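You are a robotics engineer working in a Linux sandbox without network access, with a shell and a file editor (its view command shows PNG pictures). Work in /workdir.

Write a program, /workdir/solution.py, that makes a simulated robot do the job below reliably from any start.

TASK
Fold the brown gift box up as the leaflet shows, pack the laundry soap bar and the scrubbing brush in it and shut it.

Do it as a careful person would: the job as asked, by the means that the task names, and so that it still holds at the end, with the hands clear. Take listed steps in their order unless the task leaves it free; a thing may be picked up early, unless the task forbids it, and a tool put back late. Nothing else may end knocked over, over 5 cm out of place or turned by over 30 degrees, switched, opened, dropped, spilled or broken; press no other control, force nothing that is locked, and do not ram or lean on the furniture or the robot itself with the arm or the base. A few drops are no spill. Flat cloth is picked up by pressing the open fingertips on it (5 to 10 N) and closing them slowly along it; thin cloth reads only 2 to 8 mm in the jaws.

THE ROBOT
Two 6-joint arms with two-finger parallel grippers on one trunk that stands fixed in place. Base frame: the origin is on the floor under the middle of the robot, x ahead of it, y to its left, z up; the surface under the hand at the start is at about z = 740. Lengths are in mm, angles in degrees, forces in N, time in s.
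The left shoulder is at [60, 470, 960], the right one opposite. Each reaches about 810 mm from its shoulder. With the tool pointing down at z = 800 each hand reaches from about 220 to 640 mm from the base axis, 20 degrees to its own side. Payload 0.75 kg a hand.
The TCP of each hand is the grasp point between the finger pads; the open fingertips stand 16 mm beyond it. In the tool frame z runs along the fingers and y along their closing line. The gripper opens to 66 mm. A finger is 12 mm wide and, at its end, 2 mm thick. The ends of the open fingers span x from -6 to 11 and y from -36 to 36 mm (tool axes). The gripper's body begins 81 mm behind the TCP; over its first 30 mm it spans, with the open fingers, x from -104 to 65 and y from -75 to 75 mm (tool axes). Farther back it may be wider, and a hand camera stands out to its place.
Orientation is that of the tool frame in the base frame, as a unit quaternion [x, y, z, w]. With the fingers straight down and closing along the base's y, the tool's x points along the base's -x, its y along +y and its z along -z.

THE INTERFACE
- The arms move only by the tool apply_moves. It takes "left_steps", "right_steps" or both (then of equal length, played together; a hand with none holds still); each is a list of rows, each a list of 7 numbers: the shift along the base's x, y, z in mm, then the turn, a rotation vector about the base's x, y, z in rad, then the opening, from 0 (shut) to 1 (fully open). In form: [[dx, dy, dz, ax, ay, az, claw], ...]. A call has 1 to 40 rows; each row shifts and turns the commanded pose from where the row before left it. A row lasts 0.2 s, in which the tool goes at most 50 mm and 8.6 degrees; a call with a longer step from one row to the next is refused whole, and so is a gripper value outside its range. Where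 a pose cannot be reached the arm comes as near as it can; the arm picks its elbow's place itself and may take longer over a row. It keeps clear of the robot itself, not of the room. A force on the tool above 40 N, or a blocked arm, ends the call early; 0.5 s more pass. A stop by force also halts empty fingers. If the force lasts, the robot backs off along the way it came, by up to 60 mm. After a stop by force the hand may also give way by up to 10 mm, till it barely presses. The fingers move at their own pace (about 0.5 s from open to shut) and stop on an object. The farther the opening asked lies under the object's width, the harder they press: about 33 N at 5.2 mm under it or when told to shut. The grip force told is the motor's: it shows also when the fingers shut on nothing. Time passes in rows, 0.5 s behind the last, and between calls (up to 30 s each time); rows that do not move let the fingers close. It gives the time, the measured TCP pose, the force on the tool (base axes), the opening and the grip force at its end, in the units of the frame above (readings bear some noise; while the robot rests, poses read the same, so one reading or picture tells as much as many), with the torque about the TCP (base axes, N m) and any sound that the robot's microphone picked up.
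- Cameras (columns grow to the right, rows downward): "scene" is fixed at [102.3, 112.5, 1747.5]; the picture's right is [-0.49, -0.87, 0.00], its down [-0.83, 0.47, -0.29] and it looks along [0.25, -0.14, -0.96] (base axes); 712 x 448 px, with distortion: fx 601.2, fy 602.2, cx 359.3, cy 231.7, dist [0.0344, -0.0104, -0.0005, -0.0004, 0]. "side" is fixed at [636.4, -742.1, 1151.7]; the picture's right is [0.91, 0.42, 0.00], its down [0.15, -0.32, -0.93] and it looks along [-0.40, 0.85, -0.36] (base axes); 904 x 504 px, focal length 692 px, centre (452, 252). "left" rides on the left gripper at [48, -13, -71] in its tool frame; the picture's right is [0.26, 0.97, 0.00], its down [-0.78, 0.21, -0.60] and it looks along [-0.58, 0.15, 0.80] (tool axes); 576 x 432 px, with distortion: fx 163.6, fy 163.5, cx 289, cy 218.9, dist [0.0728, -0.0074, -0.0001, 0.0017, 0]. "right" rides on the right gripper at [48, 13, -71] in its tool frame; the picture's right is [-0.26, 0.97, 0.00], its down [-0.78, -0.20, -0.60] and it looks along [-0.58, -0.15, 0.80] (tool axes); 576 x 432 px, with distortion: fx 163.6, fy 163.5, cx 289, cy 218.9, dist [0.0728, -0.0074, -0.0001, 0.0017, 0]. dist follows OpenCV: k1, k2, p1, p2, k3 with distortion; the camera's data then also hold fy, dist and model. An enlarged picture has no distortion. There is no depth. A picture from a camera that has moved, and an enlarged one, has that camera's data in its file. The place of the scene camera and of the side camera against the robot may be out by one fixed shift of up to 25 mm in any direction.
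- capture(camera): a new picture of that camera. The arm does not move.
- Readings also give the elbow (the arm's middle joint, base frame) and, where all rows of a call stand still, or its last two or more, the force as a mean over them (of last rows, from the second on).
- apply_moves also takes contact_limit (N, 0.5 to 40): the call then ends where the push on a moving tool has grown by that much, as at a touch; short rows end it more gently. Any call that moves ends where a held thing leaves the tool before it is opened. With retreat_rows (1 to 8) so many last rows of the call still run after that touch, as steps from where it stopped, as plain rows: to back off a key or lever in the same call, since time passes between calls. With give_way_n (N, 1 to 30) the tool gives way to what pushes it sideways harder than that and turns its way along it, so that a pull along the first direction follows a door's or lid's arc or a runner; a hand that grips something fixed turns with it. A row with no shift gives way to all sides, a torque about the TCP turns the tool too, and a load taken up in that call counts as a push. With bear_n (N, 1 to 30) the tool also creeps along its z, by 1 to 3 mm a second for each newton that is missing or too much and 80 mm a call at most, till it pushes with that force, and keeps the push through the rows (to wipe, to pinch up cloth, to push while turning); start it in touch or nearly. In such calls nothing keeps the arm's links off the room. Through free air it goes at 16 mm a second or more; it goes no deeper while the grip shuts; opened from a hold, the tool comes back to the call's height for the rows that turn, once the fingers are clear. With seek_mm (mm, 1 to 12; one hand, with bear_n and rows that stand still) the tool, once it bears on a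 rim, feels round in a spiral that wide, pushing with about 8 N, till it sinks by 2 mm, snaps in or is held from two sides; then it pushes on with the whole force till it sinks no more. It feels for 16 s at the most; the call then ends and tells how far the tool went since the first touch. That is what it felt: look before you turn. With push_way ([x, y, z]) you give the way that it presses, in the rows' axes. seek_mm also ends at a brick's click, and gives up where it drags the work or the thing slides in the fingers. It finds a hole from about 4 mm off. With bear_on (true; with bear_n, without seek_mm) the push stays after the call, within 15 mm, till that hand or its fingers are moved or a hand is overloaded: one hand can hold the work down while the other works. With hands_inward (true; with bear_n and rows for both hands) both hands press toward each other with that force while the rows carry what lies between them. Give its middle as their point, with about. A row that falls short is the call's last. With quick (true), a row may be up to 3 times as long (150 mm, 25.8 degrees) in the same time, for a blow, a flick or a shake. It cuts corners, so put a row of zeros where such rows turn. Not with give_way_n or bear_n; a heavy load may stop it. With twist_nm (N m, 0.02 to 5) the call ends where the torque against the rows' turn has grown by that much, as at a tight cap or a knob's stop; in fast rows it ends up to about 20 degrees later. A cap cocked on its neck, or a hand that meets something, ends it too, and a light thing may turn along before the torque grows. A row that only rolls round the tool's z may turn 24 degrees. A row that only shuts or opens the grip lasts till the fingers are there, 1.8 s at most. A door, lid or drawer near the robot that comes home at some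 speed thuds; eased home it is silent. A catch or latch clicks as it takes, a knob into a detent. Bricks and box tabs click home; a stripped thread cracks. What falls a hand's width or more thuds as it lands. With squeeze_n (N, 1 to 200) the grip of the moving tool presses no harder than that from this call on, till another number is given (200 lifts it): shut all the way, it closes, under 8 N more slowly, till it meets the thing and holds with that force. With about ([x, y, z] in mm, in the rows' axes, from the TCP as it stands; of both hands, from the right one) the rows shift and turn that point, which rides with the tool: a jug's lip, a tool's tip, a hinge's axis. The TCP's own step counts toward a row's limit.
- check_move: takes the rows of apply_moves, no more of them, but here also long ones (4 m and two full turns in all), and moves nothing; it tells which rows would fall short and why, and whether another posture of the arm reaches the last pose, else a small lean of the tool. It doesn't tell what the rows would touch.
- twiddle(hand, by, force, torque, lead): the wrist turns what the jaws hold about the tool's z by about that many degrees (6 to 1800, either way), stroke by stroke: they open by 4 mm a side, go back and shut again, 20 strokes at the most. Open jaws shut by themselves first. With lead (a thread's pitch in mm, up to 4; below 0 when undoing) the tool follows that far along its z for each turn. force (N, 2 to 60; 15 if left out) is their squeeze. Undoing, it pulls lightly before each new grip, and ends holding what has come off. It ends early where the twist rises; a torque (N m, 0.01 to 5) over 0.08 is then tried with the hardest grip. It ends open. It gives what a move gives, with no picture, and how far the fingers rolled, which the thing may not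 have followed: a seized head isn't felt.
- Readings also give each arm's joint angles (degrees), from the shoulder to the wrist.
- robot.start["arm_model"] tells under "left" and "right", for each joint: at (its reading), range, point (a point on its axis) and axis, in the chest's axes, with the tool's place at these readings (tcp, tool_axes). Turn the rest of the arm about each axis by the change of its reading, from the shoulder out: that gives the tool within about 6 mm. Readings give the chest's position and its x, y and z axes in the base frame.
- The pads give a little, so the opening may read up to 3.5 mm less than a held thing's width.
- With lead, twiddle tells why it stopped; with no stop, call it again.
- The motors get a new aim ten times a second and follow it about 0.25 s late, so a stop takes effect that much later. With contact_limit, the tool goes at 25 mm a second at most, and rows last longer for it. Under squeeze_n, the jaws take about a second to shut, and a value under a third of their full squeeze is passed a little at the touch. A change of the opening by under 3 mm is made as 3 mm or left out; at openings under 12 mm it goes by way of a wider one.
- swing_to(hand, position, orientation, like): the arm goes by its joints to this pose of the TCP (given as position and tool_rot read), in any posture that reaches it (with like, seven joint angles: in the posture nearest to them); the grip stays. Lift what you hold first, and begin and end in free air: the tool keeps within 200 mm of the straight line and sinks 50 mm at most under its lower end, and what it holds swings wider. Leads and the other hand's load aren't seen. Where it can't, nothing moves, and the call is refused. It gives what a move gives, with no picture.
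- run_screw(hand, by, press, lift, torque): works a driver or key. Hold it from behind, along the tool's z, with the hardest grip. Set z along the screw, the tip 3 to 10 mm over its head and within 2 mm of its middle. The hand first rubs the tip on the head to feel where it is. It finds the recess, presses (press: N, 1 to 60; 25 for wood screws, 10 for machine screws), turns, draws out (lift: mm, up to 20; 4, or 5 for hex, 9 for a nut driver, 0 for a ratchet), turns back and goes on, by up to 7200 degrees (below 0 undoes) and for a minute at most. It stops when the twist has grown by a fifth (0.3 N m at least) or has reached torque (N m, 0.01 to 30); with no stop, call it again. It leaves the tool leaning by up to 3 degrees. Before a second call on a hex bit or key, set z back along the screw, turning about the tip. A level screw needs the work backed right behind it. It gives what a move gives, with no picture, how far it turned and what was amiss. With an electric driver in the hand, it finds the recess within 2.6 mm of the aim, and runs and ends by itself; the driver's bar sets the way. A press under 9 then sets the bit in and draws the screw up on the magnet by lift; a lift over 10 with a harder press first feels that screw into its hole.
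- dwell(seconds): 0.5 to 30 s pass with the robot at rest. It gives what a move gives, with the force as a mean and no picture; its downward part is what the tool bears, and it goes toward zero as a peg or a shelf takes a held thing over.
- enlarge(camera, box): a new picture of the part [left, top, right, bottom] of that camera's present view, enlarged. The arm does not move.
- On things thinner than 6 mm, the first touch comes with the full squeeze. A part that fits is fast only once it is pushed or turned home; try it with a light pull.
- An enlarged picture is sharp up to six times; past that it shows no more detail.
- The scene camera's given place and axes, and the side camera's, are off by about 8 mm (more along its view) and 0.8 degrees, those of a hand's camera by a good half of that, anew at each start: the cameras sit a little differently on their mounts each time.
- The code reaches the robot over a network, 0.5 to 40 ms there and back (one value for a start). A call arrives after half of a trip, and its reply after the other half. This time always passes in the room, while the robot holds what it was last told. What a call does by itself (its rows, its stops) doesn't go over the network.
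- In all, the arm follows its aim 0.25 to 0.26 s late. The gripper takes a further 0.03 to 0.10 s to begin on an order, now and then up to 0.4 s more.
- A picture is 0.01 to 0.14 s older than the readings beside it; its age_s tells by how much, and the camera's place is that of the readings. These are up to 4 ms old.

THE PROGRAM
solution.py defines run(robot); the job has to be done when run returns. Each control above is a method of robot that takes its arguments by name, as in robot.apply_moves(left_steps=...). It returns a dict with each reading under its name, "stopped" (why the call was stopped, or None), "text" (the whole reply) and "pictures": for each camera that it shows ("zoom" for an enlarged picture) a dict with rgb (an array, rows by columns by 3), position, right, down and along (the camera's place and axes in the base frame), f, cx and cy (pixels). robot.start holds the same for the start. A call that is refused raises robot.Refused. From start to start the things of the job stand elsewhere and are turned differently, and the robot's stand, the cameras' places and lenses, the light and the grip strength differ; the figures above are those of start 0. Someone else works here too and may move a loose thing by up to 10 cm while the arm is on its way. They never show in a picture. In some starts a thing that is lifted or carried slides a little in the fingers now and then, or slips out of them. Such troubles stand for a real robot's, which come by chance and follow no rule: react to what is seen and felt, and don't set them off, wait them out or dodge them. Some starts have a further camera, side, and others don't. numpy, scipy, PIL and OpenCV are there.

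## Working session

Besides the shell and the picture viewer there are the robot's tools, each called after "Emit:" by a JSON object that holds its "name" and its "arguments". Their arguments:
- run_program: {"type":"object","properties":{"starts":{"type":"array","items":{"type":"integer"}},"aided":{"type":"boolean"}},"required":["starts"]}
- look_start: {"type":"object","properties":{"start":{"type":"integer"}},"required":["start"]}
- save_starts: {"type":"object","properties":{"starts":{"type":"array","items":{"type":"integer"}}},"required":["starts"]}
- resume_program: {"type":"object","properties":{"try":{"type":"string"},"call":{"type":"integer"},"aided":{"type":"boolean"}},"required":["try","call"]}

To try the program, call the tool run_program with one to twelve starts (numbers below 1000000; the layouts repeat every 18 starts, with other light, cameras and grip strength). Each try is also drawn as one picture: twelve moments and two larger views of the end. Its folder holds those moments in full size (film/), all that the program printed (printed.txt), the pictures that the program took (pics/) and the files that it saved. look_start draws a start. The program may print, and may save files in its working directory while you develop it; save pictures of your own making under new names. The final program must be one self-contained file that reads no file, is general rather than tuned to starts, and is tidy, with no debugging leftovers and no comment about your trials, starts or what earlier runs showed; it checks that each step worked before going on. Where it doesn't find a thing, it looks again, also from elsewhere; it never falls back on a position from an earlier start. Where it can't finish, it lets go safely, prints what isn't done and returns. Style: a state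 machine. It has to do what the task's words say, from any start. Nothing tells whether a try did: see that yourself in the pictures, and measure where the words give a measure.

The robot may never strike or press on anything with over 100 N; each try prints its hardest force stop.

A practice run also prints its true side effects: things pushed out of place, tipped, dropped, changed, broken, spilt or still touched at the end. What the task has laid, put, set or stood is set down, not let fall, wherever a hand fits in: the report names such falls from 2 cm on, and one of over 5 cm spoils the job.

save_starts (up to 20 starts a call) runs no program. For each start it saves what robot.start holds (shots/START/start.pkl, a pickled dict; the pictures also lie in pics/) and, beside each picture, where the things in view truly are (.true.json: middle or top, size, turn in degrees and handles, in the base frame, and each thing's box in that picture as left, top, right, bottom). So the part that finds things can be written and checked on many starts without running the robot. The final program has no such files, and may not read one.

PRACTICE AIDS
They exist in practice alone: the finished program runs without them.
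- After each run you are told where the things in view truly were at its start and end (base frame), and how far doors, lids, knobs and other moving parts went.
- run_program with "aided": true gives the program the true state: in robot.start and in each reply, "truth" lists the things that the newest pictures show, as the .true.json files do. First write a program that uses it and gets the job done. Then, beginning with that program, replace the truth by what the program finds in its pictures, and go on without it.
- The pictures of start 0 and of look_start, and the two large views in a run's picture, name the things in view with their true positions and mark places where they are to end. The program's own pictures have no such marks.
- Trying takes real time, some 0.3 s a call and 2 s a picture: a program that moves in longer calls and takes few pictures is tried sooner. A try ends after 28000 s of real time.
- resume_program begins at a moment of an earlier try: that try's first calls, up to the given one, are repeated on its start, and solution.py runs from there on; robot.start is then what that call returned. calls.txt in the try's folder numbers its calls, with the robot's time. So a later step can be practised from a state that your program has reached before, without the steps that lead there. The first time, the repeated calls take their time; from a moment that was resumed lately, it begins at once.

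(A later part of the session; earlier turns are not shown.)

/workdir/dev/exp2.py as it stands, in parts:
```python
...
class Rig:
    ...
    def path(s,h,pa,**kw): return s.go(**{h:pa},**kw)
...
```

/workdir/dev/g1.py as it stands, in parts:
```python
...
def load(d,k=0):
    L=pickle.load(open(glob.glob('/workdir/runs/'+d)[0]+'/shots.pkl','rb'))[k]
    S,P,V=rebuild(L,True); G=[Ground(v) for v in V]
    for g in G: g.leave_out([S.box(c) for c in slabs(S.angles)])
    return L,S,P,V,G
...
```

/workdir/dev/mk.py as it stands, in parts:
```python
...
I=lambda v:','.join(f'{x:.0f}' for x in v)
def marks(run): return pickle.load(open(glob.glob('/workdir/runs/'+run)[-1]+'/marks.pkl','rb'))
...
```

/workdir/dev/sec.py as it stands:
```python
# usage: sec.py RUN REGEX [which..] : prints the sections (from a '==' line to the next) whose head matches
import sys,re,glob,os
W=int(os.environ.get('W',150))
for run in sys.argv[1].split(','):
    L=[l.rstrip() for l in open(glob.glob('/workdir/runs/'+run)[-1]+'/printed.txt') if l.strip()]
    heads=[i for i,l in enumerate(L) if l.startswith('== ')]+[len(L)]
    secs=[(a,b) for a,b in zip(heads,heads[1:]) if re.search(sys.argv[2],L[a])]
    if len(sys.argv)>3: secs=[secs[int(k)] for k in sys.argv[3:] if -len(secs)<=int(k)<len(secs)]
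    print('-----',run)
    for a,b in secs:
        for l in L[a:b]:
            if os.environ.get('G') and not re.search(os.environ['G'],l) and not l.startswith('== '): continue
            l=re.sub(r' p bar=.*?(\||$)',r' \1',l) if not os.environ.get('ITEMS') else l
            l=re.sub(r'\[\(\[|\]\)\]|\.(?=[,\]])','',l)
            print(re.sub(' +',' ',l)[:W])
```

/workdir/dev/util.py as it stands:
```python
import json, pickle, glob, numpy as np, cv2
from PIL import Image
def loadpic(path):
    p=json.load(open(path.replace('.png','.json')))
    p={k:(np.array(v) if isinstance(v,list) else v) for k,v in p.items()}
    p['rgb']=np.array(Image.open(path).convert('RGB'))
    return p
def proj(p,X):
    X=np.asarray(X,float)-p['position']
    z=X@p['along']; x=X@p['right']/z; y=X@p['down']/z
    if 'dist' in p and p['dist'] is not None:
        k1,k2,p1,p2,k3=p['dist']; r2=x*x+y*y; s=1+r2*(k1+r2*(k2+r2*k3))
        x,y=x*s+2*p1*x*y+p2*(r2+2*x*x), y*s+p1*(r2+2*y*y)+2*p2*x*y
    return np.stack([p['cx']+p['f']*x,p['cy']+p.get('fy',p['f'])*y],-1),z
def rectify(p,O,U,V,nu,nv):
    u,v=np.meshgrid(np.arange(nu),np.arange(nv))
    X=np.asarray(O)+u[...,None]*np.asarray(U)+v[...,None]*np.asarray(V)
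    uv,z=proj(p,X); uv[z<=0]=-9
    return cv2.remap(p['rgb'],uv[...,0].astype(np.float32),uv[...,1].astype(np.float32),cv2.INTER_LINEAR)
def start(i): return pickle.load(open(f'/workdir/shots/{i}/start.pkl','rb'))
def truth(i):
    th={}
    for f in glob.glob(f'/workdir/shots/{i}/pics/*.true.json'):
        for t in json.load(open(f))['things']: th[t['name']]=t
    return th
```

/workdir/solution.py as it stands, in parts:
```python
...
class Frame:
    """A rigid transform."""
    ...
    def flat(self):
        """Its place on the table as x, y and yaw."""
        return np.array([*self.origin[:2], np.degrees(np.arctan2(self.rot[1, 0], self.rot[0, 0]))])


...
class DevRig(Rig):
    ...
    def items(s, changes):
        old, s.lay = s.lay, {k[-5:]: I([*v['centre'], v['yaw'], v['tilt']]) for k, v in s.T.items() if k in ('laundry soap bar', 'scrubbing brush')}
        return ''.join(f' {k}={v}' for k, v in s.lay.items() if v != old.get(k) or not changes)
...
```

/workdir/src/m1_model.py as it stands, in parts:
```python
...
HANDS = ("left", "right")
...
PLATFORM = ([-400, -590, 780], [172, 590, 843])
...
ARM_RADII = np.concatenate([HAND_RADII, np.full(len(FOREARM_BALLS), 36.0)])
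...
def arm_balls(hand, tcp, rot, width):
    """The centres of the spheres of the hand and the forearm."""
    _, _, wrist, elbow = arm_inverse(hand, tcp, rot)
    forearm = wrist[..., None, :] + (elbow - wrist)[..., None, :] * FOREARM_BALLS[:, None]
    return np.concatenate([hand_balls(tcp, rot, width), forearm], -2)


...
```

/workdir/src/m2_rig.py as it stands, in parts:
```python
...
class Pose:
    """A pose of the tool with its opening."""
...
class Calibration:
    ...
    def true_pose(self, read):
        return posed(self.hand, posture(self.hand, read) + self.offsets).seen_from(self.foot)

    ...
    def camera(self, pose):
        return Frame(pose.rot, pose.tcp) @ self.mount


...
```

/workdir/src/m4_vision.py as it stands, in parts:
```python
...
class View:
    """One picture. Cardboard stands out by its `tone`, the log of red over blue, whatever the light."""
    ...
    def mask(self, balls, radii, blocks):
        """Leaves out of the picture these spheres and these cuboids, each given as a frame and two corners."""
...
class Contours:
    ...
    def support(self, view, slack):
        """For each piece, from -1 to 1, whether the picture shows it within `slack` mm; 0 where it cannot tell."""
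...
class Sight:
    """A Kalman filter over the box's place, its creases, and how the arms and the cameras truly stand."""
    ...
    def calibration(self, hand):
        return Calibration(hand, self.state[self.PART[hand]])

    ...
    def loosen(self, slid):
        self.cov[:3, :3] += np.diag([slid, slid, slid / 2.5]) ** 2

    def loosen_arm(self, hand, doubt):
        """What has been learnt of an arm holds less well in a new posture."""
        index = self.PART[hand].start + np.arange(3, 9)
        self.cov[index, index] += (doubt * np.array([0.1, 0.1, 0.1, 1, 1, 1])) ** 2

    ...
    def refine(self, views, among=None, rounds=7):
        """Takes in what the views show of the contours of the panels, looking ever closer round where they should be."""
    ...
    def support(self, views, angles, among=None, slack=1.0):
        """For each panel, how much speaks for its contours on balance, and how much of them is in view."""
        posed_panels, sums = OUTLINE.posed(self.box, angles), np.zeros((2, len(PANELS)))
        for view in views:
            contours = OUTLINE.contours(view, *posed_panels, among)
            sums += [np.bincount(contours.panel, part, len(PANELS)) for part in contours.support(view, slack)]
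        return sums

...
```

```bash
cd /workdir; ITEMS=1 G='spot|TROUBLE|gripped|NOTE' W=210 python3 dev/sec.py 069_start0,069_start1,069_start2,069_start4,069_start5,069_start17 'Transfer|Fetch|Pack' | sed -E 's/ (fw|wt|iw|bw|l|lf|ls|lfe|lbe|llw|rs|rfe|rbe|rlw)=[-0-9.]+\??//g' | cut -c1-170
```

```text
----- 069_start0
== Pack brush right cost 0.0 z 0,0,-10 tip -33,5,16
 spot 432,-256,162 true 428,-247,755,-18
 gripped 54.1 tip 255,57,14 F 0,-6,3 A -424,132,308 F -1,-0,2 t=870 #654 (303,-23,-73)
 TROUBLE the brush is not between the fingers t=870 #654 (303,-23,-73)
== Pack brush right cost 0.0 z 0,0,-10 tip -33,5,16
 spot 428,-252,165 true 428,-247,755,-18
 gripped 44.2 tip 249,56,13 F -0,3,-2 A -423,131,310 F -0,-0,3 t=885 #666 (303,-23,-73) brush=428,-243,756,-17,0
== Pack soap bar right cost 0.3 z 1,-0,-10 tip 33,5,16
 spot 300,-280,90 true 299,-271,754,88
 gripped 49.1 tip 240,-80,12 F -0,1,-3 A -422,132,308 F -1,-0,3 t=907 #683 (303,-23,-73)
----- 069_start1
== Transfer soap bar right cost 0.4 z 3,-1,-9 tip 31,-484,13
 spot 488,-136,99 true 486,-139,754,98
 gripped 47.9 tip -17,-275,13 F 5,0,-1 A 131,283,302 F 0,1,-2 t=13 #11 (353,105,32)
== Fetch brush right cost 1.0 z 5,0,-9 tip 94,-291,31
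 spot 600,-108,123 true 595,-107,755,-58
== Transfer brush right cost 2.4 z 2,-2,-9 tip 26,-402,13
 spot 536,-100,120 true 534,-99,755,-59
 gripped 44.6 tip 46,-268,14 F 10,-1,-2 A 129,284,300 F 2,-2,4 t=54 #45 (353,105,32) brush=533,-100,756,-58,1
== Pack soap bar right cost 1.3 z 0,4,-9 tip 33,5,16
 spot 636,-288,15 true 635,-288,754,17
 TROUBLE the soap bar has been moved t=904 #697 (328,37,-98)
== Pack soap bar right cost 0.6 z 0,4,-9 tip 33,5,16
 spot 636,-288,15 true 635,-288,754,17
 gripped 49.7 tip 280,345,13 F 2,-4,2 A -377,-70,305 F -1,0,4 t=917 #709 (328,37,-98)
 TROUBLE the brush is out of reach t=935 #721 (328,37,-98)
 TROUBLE the brush is out of reach t=937 #725 (328,37,-98)
 TROUBLE the brush is out of reach t=940 #729 (328,37,-98)
 TROUBLE the brush is out of reach t=942 #733 (328,37,-98)
----- 069_start2
== Transfer brush right cost 0.4 z 3,-2,-9 tip -349,-426,13
 spot 440,-20,72 true 432,-23,755,-107
 gripped 43.7 tip -219,-119,11 F -7,-0,0 A 91,211,301 F -0,1,-2 t=13 #11 (441,229,59) brush=429,-22,756,-107,0
== Fetch soap bar right cost 1.4 z 4,-2,-9 tip -187,-270,28
 spot None true 592,-75,754,164
 TROUBLE the soap bar is no longer there t=34 #26 (441,229,59)
== Fetch soap bar right cost 1.4 z 4,-2,-9 tip -187,-271,28
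 spot None true 592,-75,754,164
 TROUBLE the soap bar is no longer there t=47 #35 (441,229,59)
== Fetch soap bar right cost 1.4 z 4,-2,-9 tip -187,-271,28
 spot None true 592,-75,754,164
 TROUBLE the soap bar is no longer there t=60 #43 (441,229,59)
== Fetch soap bar right cost 1.4 z 4,-2,-9 tip -187,-270,28
 spot None true 592,-75,754,164
 TROUBLE the soap bar is no longer there t=72 #51 (441,229,59)
----- 069_start4
== Pack brush right cost 0.6 z -1,4,-9 tip -33,5,16
 spot 596,-256,153 true 594,-252,755,152
 gripped 43.5 tip 279,-144,12 F 2,3,-2 A -287,312,310 F -1,-0,2 t=938 #703 (415,5,-28) brush=593,-253,756,151,0
 TROUBLE the brush is not between the fingers t=942 #705 (415,5,-28) brush=598,-255,755,149,0
== Pack brush right cost 1.3 z -1,4,-9 tip -33,5,16
 spot 600,-260,147 true 598,-255,755,149
 gripped 46.8 tip 283,-147,11 F -5,-8,4 A -287,310,305 F -1,1,3 t=957 #718 (415,5,-28) brush=597,-255,756,149,0
== Pack soap bar right cost 1.3 z 1,2,-10 tip 33,5,16
 spot 444,-280,21 true 438,-277,754,-160
 gripped 48.9 tip 155,-240,12 F -1,-0,-8 A -286,311,304 F -1,0,3 t=982 #737 (415,5,-28)
 TROUBLE axis2: axis -2 is out of bounds for array of dimension 1 t=996 #749 (415,5,-28)
 TROUBLE axis2: axis -2 is out of bounds for array of dimension 1 t=998 #753 (415,5,-28)
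 TROUBLE axis2: axis -2 is out of bounds for array of dimension 1 t=999 #757 (415,5,-28)
 TROUBLE axis2: axis -2 is out of bounds for array of dimension 1 t=1001 #761 (415,5,-28)
 TROUBLE axis2: axis -2 is out of bounds for array of dimension 1 t=1002 #765 (415,5,-28)
----- 069_start5
== Pack soap bar right cost 0.2 z 0,2,-10 tip 33,5,16
 spot 340,-256,129 true 328,-262,754,-50
 gripped 47.7 tip 87,-242,14 F -1,-3,-0 A -246,341,309 F -0,0,3 t=925 #671 (360,-6,-28)
== Pack brush right cost 0.2 z 0,2,-10 tip -33,5,16
 spot 524,-344,30 true 510,-340,755,28
 TROUBLE the brush has been moved t=943 #685 (360,-6,-28)
== Pack brush right cost 0.2 z 0,2,-10 tip -33,5,16
 spot 524,-340,33 true 510,-340,755,28
 gripped 43.9 tip 289,-229,12 F 4,3,-3 A -248,342,308 F -0,-1,2 t=956 #697 (360,-6,-28) brush=510,-342,756,29,0
 TROUBLE the brush is not between the fingers t=960 #699 (360,-6,-28) brush=510,-343,755,14,0
== Pack brush right cost 0.2 z 0,2,-10 tip -33,5,16
 spot 528,-340,18 true 510,-343,755,14
 gripped 36.0 tip 294,-230,12 F 1,2,-2 A -247,342,302 F -4,0,-2 t=976 #715 (360,-6,-28) brush=595,-292,755,14,0
 TROUBLE the brush is not between the fingers t=978 #716 (360,-6,-28)
== Pack brush right cost 0.2 z 0,2,-10 tip -33,5,16
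 spot 608,-288,15 true 595,-292,755,14
 gripped 43.4 tip 340,-144,14 F 2,2,-2 A -249,342,303 F -1,0,3 t=993 #728 (360,-6,-28) brush=595,-290,756,15,0
 TROUBLE axis2: axis -2 is out of bounds for array of dimension 1 t=1007 #739 (360,-6,-28)
 TROUBLE axis2: axis -2 is out of bounds for array of dimension 1 t=1009 #743 (360,-6,-28)
 TROUBLE axis2: axis -2 is out of bounds for array of dimension 1 t=1011 #747 (360,-6,-28)
 TROUBLE axis2: axis -2 is out of bounds for array of dimension 1 t=1012 #751 (360,-6,-28)
 TROUBLE axis2: axis -2 is out of bounds for array of dimension 1 t=1014 #755 (360,-6,-28)
----- 069_start17
== Transfer soap bar right cost 0.4 z 2,-3,-9 tip -400,-405,13
 spot 440,-16,39 true 448,-23,754,-142
 gripped 47.8 tip -190,-156,10 F -8,3,0 A 196,81,307 F 0,3,-2 t=16 #12 (349,199,74)
== Transfer brush right cost 2.2 z 2,-5,-8 tip -296,-410,13
 spot 596,-92,15 true 604,-97,755,-167
 gripped 43.6 tip -218,-326,10 F -2,1,-4 A 195,82,300 F 1,-3,3 t=41 #31 (349,199,74) brush=605,-101,755,-166,0
== Pack soap bar right cost 1.5 z 1,4,-9 tip 33,5,16
 spot 624,-288,-159 true 630,-291,754,-162
 TROUBLE the soap bar has been moved t=1088 #792 (402,29,-20)
== Pack soap bar right cost 1.4 z 0,4,-9 tip 33,5,16
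 spot 624,-288,-162 true 630,-291,754,-162
 TROUBLE the soap bar has been moved t=1097 #800 (402,29,-20)
== Pack soap bar right cost 0.8 z 1,4,-9 tip 33,5,16
 spot 628,-288,-162 true 630,-291,754,-162
 gripped 48.8 tip 323,-225,14 F 6,5,-2 A -206,339,306 F 0,1,3 t=1111 #812 (402,29,-20)
== Fetch brush right cost 1.1 z 2,4,-9 tip 303,-119,31
 spot 664,-200,177 true 666,-201,755,174
 TROUBLE the brush has been moved t=1130 #825 (402,29,-20)
== Fetch brush right cost 1.1 z 2,4,-9 tip 305,-123,31
 spot 664,-200,-6 true 666,-201,755,174
 TROUBLE the brush has been moved t=1141 #833 (402,29,-20)
== Fetch brush right cost 1.1 z 2,4,-9 tip 306,-122,31
 spot 660,-200,-6 true 666,-201,755,174
 TROUBLE the brush has been moved t=1153 #841 (402,29,-20)
```

```bash
cd /workdir/dev; cat mk.py; cat > /tmp/a.py <<'EOF'
import sys; sys.path.insert(0,'/workdir/dev')
import pickle, numpy as np
sys.path.insert(0,'/workdir'); 
from solution import *
for r in (1,17,5):
    M=pickle.load(open(f'/workdir/runs/069_start{r}/marks.pkl','rb')); last=None; out=[]
    for c,d in M.items():
        t={k[:2]:I(Frame(*v).flat()) for k,v in d['things'].items()}
        if t!=last: out.append(f"{c}:{' '.join(k+'='+v for k,v in t.items())}")
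        last=t
    print(r,' | '.join(out)); print(I(Frame(*d['edge']).flat()), d['ends'], I(Frame(*d['leaflet']).flat()))
EOF
python3 /tmp/a.py
```

```text
# offline helper: world at a mark of a run
from vt import *
I=lambda v:','.join(f'{x:.0f}' for x in v)
def marks(run): return pickle.load(open(glob.glob('/workdir/runs/'+run)[-1]+'/marks.pkl','rb'))
def world_at(run,call):
    d=marks(run)[call]; S=Sight(); S.state,S.cov=d['sight']; F=lambda t:Frame(*t)
    done={(k if isinstance(k,str) else (globals()[k[0]],k[1])):v for k,v in d['more']['done'].items()}
    return World(S.box,F(d['edge']),F(d['leaflet']),{k:F(v) for k,v in d['things'].items()},{**S.angles,**done},d['ends'])
if __name__=='__main__':
    for c,d in marks(sys.argv[1]).items():
        w=world_at(sys.argv[1],c); print(c,d['more']['task'],I(w.box.flat()),*[f'{k} {I(v.flat())}' for k,v in w.things.items()])
1 4:so=488,-140,99 br=600,-108,123 | 22:br=600,-108,123 so=640,-288,17 | 38:so=640,-288,17 br=540,-108,123 | 57:so=640,-288,17 br=592,-224,25 | 581:so=640,-288,17 br=164,120,90 | 606:so=640,-288,17 br=168,356,90 | 619:so=640,-288,17 br=612,-220,21 | 648:so=640,-288,17 br=596,-208,180 | 676:so=656,-308,-9 br=604,-224,24 | 694:so=664,-292,12 br=164,224,90 | 703:br=164,224,90 so=636,-288,15 | 721:br=164,224,90
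118,125,46 (np.int64(-712), np.int64(-364)) 508,416,38
17 4:so=432,-8,36 br=600,-88,9 | 24:br=600,-88,9 so=624,-288,18 | 44:so=624,-288,18 br=656,-192,-5 | 614:so=628,-280,177 br=656,-192,-5 | 790:so=628,-280,177 br=644,-164,90 | 798:br=644,-164,90 so=636,-284,180 | 806:br=644,-164,90 so=624,-288,-162 | 823:br=644,-164,90 | 831:br=648,-168,81
127,127,45 (np.int64(-696), np.int64(-80)) 428,516,47
5 4:so=348,-256,129 br=536,-336,27 | 288:so=348,-256,129 br=524,-316,0 | 311:so=348,-256,129 br=536,-352,60 | 333:so=348,-256,129 br=528,-344,30 | 649:so=348,-256,129 br=172,-116,90 | 666:so=348,-256,129 br=524,-396,108 | 683:br=524,-396,108 | 691:br=524,-344,30 | 705: | 722:br=612,-292,12 | 739:
172,0,0 (np.int64(-592), np.int64(660)) 688,140,0
```

```bash
cd /workdir; W=170 python3 dev/sec.py 069_start2 'Drag|Fold' -3 -4 -5 -6; W=170 python3 dev/sec.py 069_start5 'RaiseFront' 0 1;  sed -n '/^class Sight/,$p' src/m4_vision.py
```

```text
----- 069_start2
== Fold right side left cost 0.3 z -4,-2,-9 tip 151,-49,11 anchor -70,-50,3 2,1,-10
 glance err 6,-2,0
 TROUBLE the box is not where it was t=272 #179 (354,73,49)
 done t=283 #187 (354,73,49) ls=8.5 rs=10 | err 6,-2,0 llw+4
== Fold right side left cost 0.3 z -4,-2,-9 tip 151,-49,11 anchor -70,-50,3 2,1,-10
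 glance err 6,-2,0
 TROUBLE the box is not where it was t=253 #169 (354,73,49)
 done t=266 #177 (354,73,49) ls=8.5 rs=10 | err 6,-2,0
== Fold right side left cost 0.3 z -4,-2,-9 tip 151,-49,11 anchor -70,-50,3 3,0,-10
 glance err 6,-2,0
 TROUBLE the box is not where it was t=235 #158 (354,73,49)
 done t=246 #166 (354,73,49) ls=8.5 rs=10 | err 6,-2,0
== Drag box left cost 0.0 z 0,0,-10 tip 50,0,3
 glance err 7,-2,0
 drag tip 48,3,1 F -5,9,-18 A -398,-278,311 F -1,0,3 t=221 #150 (356,73,49)
 done t=227 #155 (354,73,49) ls=8.5 rs=10 | err 6,-2,0
----- 069_start5
== RaiseFront front wall right cost 1.6 z -3,4,-8 tip -18,-200,11 anchor 0,45,3 -0,-3,-10
 glance err 13,4,0
 TROUBLE the box is not where it was t=500 #361 (381,23,-26)
 done t=511 #369 (381,23,-26) iw=6.1 ls=89 lfe=92 lbe=95 llw=1.3 rs=87 rfe=89 rbe=92 | err 13,4,0
== RaiseFront front wall right cost 1.5 z -3,4,-8 tip -18,-200,11 anchor 0,45,3 -0,-3,-10
 glance err 13,4,0
 TROUBLE the box is not where it was t=517 #371 (381,23,-26)
 done t=528 #379 (381,23,-26) iw=6.1 ls=89 lfe=92 lbe=95 llw=1.3 rs=87 rfe=89 rbe=92 | err 13,4,0
class Sight:
    """A Kalman filter over the box's place, its creases, and how the arms and the cameras truly stand."""
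    PART = {"box": slice(0, 3), "angles": slice(3, 17), "left": slice(17, 35), "right": slice(35, 53), "scene": slice(53, 59)}
    DRIFT = np.concatenate([[0.3, 0.3, 0.1], np.full(14, 0.5), Calibration.DRIFT, Calibration.DRIFT, [0.3] * 3, [0.01] * 3])

    def __init__(self):
        self.state = np.zeros(len(self.DRIFT))
        self.cov = np.diag(np.concatenate([self.DRIFT[:17], Calibration.SPREAD, Calibration.SPREAD, [14] * 3, [0.6] * 3]) ** 2)

    @property
    def box(self):
        return on_table(self.state[:3])

    @property
    def angles(self):
        return dict(zip(CREASES, self.state[self.PART["angles"]].tolist()))

    def calibration(self, hand):
        return Calibration(hand, self.state[self.PART[hand]])

    def assume(self, index, values, spreads):
        """Forgets what was known of a part of the state, and takes these values for it."""
        index = np.atleast_1d(np.arange(len(self.state))[index])
        self.state[index], self.cov[index], self.cov[:, index] = values, 0, 0
        self.cov[index, index] = np.square(spreads)

    def loosen(self, slid):
        self.cov[:3, :3] += np.diag([slid, slid, slid / 2.5]) ** 2

    def loosen_arm(self, hand, doubt):
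        """What has been learnt of an arm holds less well in a new posture."""
        index = self.PART[hand].start + np.arange(3, 9)
        self.cov[index, index] += (doubt * np.array([0.1, 0.1, 0.1, 1, 1, 1])) ** 2

    def assume_angle(self, name, angle, spread):
        self.assume(3 + CREASES.index(name), angle, spread)

    def camera(self, view, change=0.0):
        values = self.state[self.PART[view.source]] + change
        if view.source not in HANDS:
            return nudged(view.given, values)
        calibration = Calibration(view.source, values)
        return calibration.camera(calibration.true_pose(view.reading))

    def camera_twists(self, view):
        steps = np.eye(len(self.state[self.PART[view.source]])) * 0.05
        return np.array([twist(self.camera(view), self.camera(view, step)) for step in steps]).T / 0.05

    def box_twists(self, rots, origins):
        """How a unit of each of the box's coordinates, and a degree of each crease, move what they carry."""
        points, axes = (np.array(part)[..., None] for part in zip(*map(crease_axis, CREASES)))
        points = np.vstack([self.box.origin, (rots[1:] @ points)[..., 0] + origins[1:]])
        axes = np.radians(np.vstack([Z, (rots[1:] @ axes)[..., 0]]))
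        return np.vstack([np.eye(6)[:2], np.hstack([np.cross(points, axes), axes])]).T

    def refine(self, views, among=None, rounds=7):
        """Takes in what the views show of the contours of the panels, looking ever closer round where they should be."""
        start, prior = self.state.copy(), self.cov + np.diag(self.DRIFT ** 2)
        firmness, cov = np.linalg.inv(prior), 0.0
        twists = [self.camera_twists(view) for view in views]
        for width in 0.55 ** np.arange(rounds):
            posed_panels, found = OUTLINE.posed(self.box, self.angles), []
            box_twists = self.box_twists(*posed_panels)
            for view, camera_twists in zip(views, twists):
                view.camera = self.camera(view)
                contours = OUTLINE.contours(view, *posed_panels, among)
                wrenches = np.hstack([contours.across, np.cross(contours.middle, contours.across)])
                rows = np.zeros((len(wrenches), len(start)))
                rows[:, :17] = wrenches @ box_twists
                rows[:, 3:17] *= OUTLINE.carries[contours.panel]
                rows[:, self.PART[view.source]] = -wrenches @ camera_twists
                doubt = np.sqrt((rows @ (prior * width ** 2 + cov) * rows).sum(1))
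                offsets, sure = contours.offsets(view, doubt * contours.scale + 1.2)
                noise = (0.6 / contours.scale) ** 2 + np.where(contours.bare, 0.6, 1.5) ** 2 + (doubt / 4) ** 2
                found.append((rows, offsets, sure, noise))
            rows, offsets, sure, noise = map(np.concatenate, zip(*found))
            weights = sure / noise
            for _ in range(5):
                cov = np.linalg.inv(firmness + rows.T @ (rows * weights[:, None]))
                change = cov @ (rows.T @ (weights * offsets) - firmness @ (self.state - start))
                weights = sure / (noise + (offsets - rows @ change) ** 2)
            self.state = self.state + change
        self.cov = cov
        for view in views:
            view.camera = self.camera(view)

    def support(self, views, angles, among=None, slack=1.0):
        """For each panel, how much speaks for its contours on balance, and how much of them is in view."""
        posed_panels, sums = OUTLINE.posed(self.box, angles), np.zeros((2, len(PANELS)))
        for view in views:
            contours = OUTLINE.contours(view, *posed_panels, among)
            sums += [np.bincount(contours.panel, part, len(PANELS)) for part in contours.support(view, slack)]
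        return sums

    def see_fingers(self, view):
        """Finds how a hand's camera sits on its mount from the dark outlines of the open fingers."""
        corners = np.array([(FINGER_OUTLINE + Y * view.reading.width / 2) * (1, finger, 1) for finger in (1, -1)])
        points = corners[:, :-1, None] + np.diff(corners, axis=1)[:, :, None] * np.linspace(0.2, 0.8, 6)[:, None]
        values, firmness = np.zeros(6), np.diag(Calibration.SPREAD[Calibration.MOUNT] ** -2)

        def pixels(mount):
            view.camera = Calibration(view.source, np.append(np.zeros(12), mount)).mount
            return view.project(points)

        for reach in (22, 9, 7, 5, 5):
            at = pixels(values)
            out = unit(at[:, :, -1] - at[:, :, 0])[:, :, None, ::-1] * (1, -1)
            out = out * np.sign(((at - at[:, ::2].mean((1, 2))[:, None, None]) * out).sum(-1).mean(-1))[..., None, None]
            steps = np.arange(-reach, reach, 0.5)
            light = view.sample(at[..., None, :] + steps[:, None] * out[..., None, :])[..., 1]
            rise = light[..., 4:] - light[..., :-4]
            near = abs(steps - steps[rise.argmax(-1) + 2][..., None] - 0.5) < 3
            slope = np.maximum(np.gradient(np.exp(light), axis=-1), 0) * near + 1e-9
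            offsets, sure = (slope @ steps / slope.sum(-1)).ravel(), rise.max(-1) > 0.5
            sure[:, 1] &= reach < 8
            rows = np.array([((pixels(values + step) - at) * out).sum(-1).ravel() for step in np.eye(6) * 0.1]).T / 0.1
            change = np.zeros(6)
            for misfit in (20, reach / 3, reach / 6, reach / 6):
                weights = 2 * sure.ravel() / (1 + ((offsets - rows @ change) / misfit) ** 2)
                cov = np.linalg.inv(firmness + rows.T @ (rows * weights[:, None]))
                change = cov @ (rows.T @ (weights * offsets) - firmness @ values)
            values = values + change
        mount = slice(self.PART[view.source].stop - 6, self.PART[view.source].stop)
        self.assume(mount, values, 0)
        self.cov[mount, mount] = 1.5 * cov
        view.camera = self.camera(view)

    def search_box(self, views, near, reach, turn_by):
        """Looks for the box all over a part of the table."""
        grounds = [Ground(view) for view in views]
        likenesses = [ground.rising(ground.warmth, 0.2, 0.45) for ground in grounds]
        yaws = near[2] + np.arange(-turn_by, turn_by + 1, 5)
        self.assume(self.PART["box"], best_place(grounds, likenesses, slabs(self.angles), near, reach, yaws, 14)[1], (8, 8, 2.5))

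    def agreement(self, views, among=None):
        """From -1 to 1, how well the views show the box as it is taken to be."""
        support, weight = self.support(views, self.angles, among).sum(1)
        return support / (weight + 4)

    def try_refine(self, views, among=None):
        """Refines, but goes back to what was known before if the views do not agree with the outcome."""
        before = self.state.copy(), self.cov.copy()
        self.refine(views, among)
        if self.agreement(views, among) > 0.35:
            return True
        self.state, self.cov = before
        for view in views:
            view.camera = self.camera(view)
        return False

    def scan(self, views, among, names, choices, margin):
        """Takes that one of these settings of some creases which the views show best, by a margin over the present one."""
        angles = self.angles
        choices = np.vstack([[angles[name] for name in names], choices])
        scores = np.array([self.support(views, {**angles, **dict(zip(names, choice))}, among, 1.5)[0].sum() for choice in choices])
        best = np.argmax(scores - margin * np.minimum(abs(choices - choices[0]).sum(1) / 15, 1))
        if best:
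            for name, angle in zip(names, choices[best]):
                self.assume_angle(name, angle, 3.0)

    def track(self, views, doubtful):
        """Finds the box in new views, and the angles of the creases named and of any others that do not fit."""
        def carried(creases):
            return OUTLINE.carries[:, np.isin(CREASES, list(creases))].any(1)

        place = self.state[:3].copy()
        self.loosen(5.0)
        for reach, turn_by in ((40, 15), (170, 45), (500, 180), (None, None)):
            if self.try_refine(views, ~carried(doubtful)):
                break
            if reach is None:
                self.assume(self.PART["box"], place, (5, 5, 2.5))
                raise Trouble("the box is not to be seen")
            self.search_box(views, place, reach, turn_by)
        for name in CREASES:
            among = carried([name]) & ~carried(other for other in doubtful if name in lineage(other)[1:])
            support, weight = self.support(views, self.angles, among, 1.5).sum(1)
            if name == "wall top" or not (name in doubtful or support < 0.2 * weight - 1):
                continue
            names, choices = [name], np.arange(-48 if name in EARS else 0, 121, 3)[:, None]
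            if name == "inner wall":
                names, choices = ROLL[1:], [(part * bend, bend - part * bend) for bend in range(0, 181, 5) for part in (0.1, 0.3, 0.5)]
            self.scan(views, among, names, choices, 1.5 if name in doubtful else 5.0)
        if not self.try_refine(views):
            raise Trouble("the box does not look as it should")
```

```bash
cd /workdir/dev; cat sv.py vt.py | head -70; cat > gl.py <<'EOF'
# gl.py RUN.. : replays the glances of runs; prints those with a low agreement
from vt import *
def views_of(sh,S):
    V=[]
    for src,p,r in sh['views']:
        p={**p,'rgb':cv2.imdecode(p['rgb'],1)}
        rd=lambda h:Pose(np.array(r[h+'_position'],float),Rotation.from_quat(r[h+'_tool_rot']).as_matrix(),float(np.clip(r[h+'_width'],0,66)))
        v=View(src,p,rd(src) if src in HANDS else None); v.camera=S.camera(v)
        balls=[arm_balls(h,*vars(S.calibration(h).true_pose(rd(h))).values()) for h in HANDS]
        v.mask(np.vstack(balls),np.tile(ARM_RADII,2),[(Frame(np.eye(3),np.zeros(3)),*map(np.array,PLATFORM))]); V.append(v)
    return V
def shots(run): return pickle.load(open(f'/workdir/runs/{run}/shots.pkl','rb'))
if __name__=='__main__':
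  for run in sys.argv[1:]:
    out=[]
    for k,sh in enumerate(shots(run)):
        if sh['tag']!='glance': continue
        S=Sight(); S.state,S.cov=[a.copy() for a in sh['before']]; V=views_of(sh,S)
        S.loosen(3.0); S.loosen_arm(V[0].source,2.5); S.refine(V); su,w=S.support(V,S.angles).sum(1); out.append((su/(w+4),k,sh['calls'],w))
    out.sort(); print(run,len(out),'median %.2f'%np.median([o[0] for o in out]),' '.join(f'k{k}#{c}:{a:.2f}/{w:.0f}' for a,k,c,w in out[:8]),flush=True)
EOF
(timeout 250 python3 gl.py 069_start2 069_start0 & timeout 250 python3 gl.py 069_start5 069_start4; wait)
```

```text
# usage: sv.py RUN k [k..]  : overlays of the k-th look ; importable helpers
from vt import *
def looks(run): return pickle.load(open(sorted(glob.glob('/workdir/runs/'+run+'*'))[-1]+'/shots.pkl','rb'))
def rebuild(L,after=False):
    S=Sight(); S.state,S.cov=L['before'][0].copy(),L['before'][1].copy()
    if after: S.state=L['after'].copy()
    P=[{**p,'rgb':cv2.imdecode(p['rgb'],1)} for c,p,r in L['views']][-3:]
    return S,P,[make_view(S,c,p,r) for (c,_,r),p in zip(L['views'][-3:],P)]
def true_state(L):
    T=L['truth']; b=T['brown gift box']; return np.array([*b['centre'][:2],b['yaw']]),{n:T[n]['now'] if n in T else 0 for n in CREASES}
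if __name__=='__main__':
    Ls=looks(sys.argv[1]); ims=[]; print([(k,L['tag'][0],L['calls']) for k,L in enumerate(Ls)])
    for k in sys.argv[2:]:
        S,P,V=rebuild(Ls[int(k)],True); row=[overlay(p,v,S.box,S.angles,432/p['rgb'].shape[0],True) for p,v in zip(P,V)]
        ims+=row+[row[0]*0]*(3-len(row))
    if ims: sheet(ims,3)
# offline helpers for vision work
import sys,glob,pickle,json,time; sys.path.insert(0,'/workdir/dev')
from util import loadpic,start,truth
from PIL import Image
exec(''.join(open(f).read() for f in sorted(glob.glob('/workdir/src/m*.py'))))
np.set_printoptions(precision=1,suppress=True,linewidth=200)
def overlay(pic,view,box,angles,zoom=1.5,mask=False):
    im=cv2.resize(pic['rgb'],None,fx=zoom,fy=zoom,interpolation=cv2.INTER_CUBIC).copy()
    if mask:
        m=cv2.resize(view.maps[...,2],None,fx=zoom,fy=zoom)<0.5; im[m]=im[m]//2+np.uint8([40,0,90])
    c=OUTLINE.contours(view,*OUTLINE.posed(box,angles))
    a,b=(view.project(c.middle+s*c.span) for s in (-.3,.3))
    for p,q,bare in zip(a,b,c.bare):
        if min(p.min(),q.min())>-999: cv2.line(im,tuple(np.int32(((p+.5)*zoom-.5)*16)),tuple(np.int32(((q+.5)*zoom-.5)*16)),(255,0,0) if bare else (0,0,255),1,cv2.LINE_AA,4)
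    return im
def sheet(ims,cols,path='/workdir/pics/a.png'):
    h=max(i.shape[0] for i in ims); w=max(i.shape[1] for i in ims); M=np.zeros((h*((len(ims)+cols-1)//cols),w*cols,3),np.uint8)
    for k,i in enumerate(ims): M[k//cols*h:k//cols*h+i.shape[0],k%cols*w:k%cols*w+i.shape[1]]=i
    Image.fromarray(M).save(path)
def pose_of(r,h): return Pose(np.array(r[h+'_position']),Rotation.from_quat(r[h+'_tool_rot']).as_matrix(),float(np.clip(r[h+'_width'],0,66)))
def make_view(sight,c,p,r,things=()):
    v=View(c,p,pose_of(r,c) if c in HANDS else None); v.camera=sight.camera(v)
    T={h:sight.calibration(h).true_pose(pose_of(r,h)) for h in HANDS}
    v.mask(np.vstack([arm_balls(h,p.tcp,p.rot,p.width) for h,p in T.items()]),np.tile(ARM_RADII,2),[(Frame(np.eye(3),np.zeros(3)),*map(np.array,PLATFORM)),*things])
    return v
def run_pics(run):
    "(number, camera, picture, readings) of a run that was not resumed"
    d=glob.glob('/workdir/runs/'+run)[0]; log=pickle.load(open(d+'/log.pkl','rb')); out=[]
    rs=[r for _,r in log if 'left_position' in r]
    for f in sorted(glob.glob(d+'/pics/*.png')):
        n,c=f.split('/')[-1][:-4].split('_'); p=loadpic(f)
        if c in HANDS:
            def dist(r): t=pose_of(r,c); return np.linalg.norm(t.tcp+t.rot@(48,13*MIRROR[c],-71)-p['position'])
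            out.append((int(n),c,p,min(rs,key=dist)))
    return out
069_start2 10 median 0.38 k29#199:0.04/19 k27#189:0.06/20 k21#158:0.08/20 k25#179:0.09/22 k23#169:0.16/22 k17#132:0.59/23 k15#112:0.86/26 k19#144:0.86/27
069_start5 48 median 0.85 k43#371:0.26/13 k41#361:0.32/13 k77#674:0.46/40 k86#731:0.61/38 k45#381:0.69/9 k28#256:0.73/17 k36#314:0.74/23 k73#651:0.76/29
069_start0 49 median 0.85 k76#686:0.28/46 k67#632:0.62/35 k78#698:0.63/20 k81#716:0.65/16 k73#669:0.66/50 k37#339:0.68/21 k1#7:0.73/37 k62#587:0.74/48
069_start4 48 median 0.80 k81#740:0.24/35 k65#618:0.41/39 k61#582:0.45/31 k32#297:0.56/26 k78#721:0.62/34 k24#237:0.62/26 k21#208:0.66/26 k11#106:0.67/21
```

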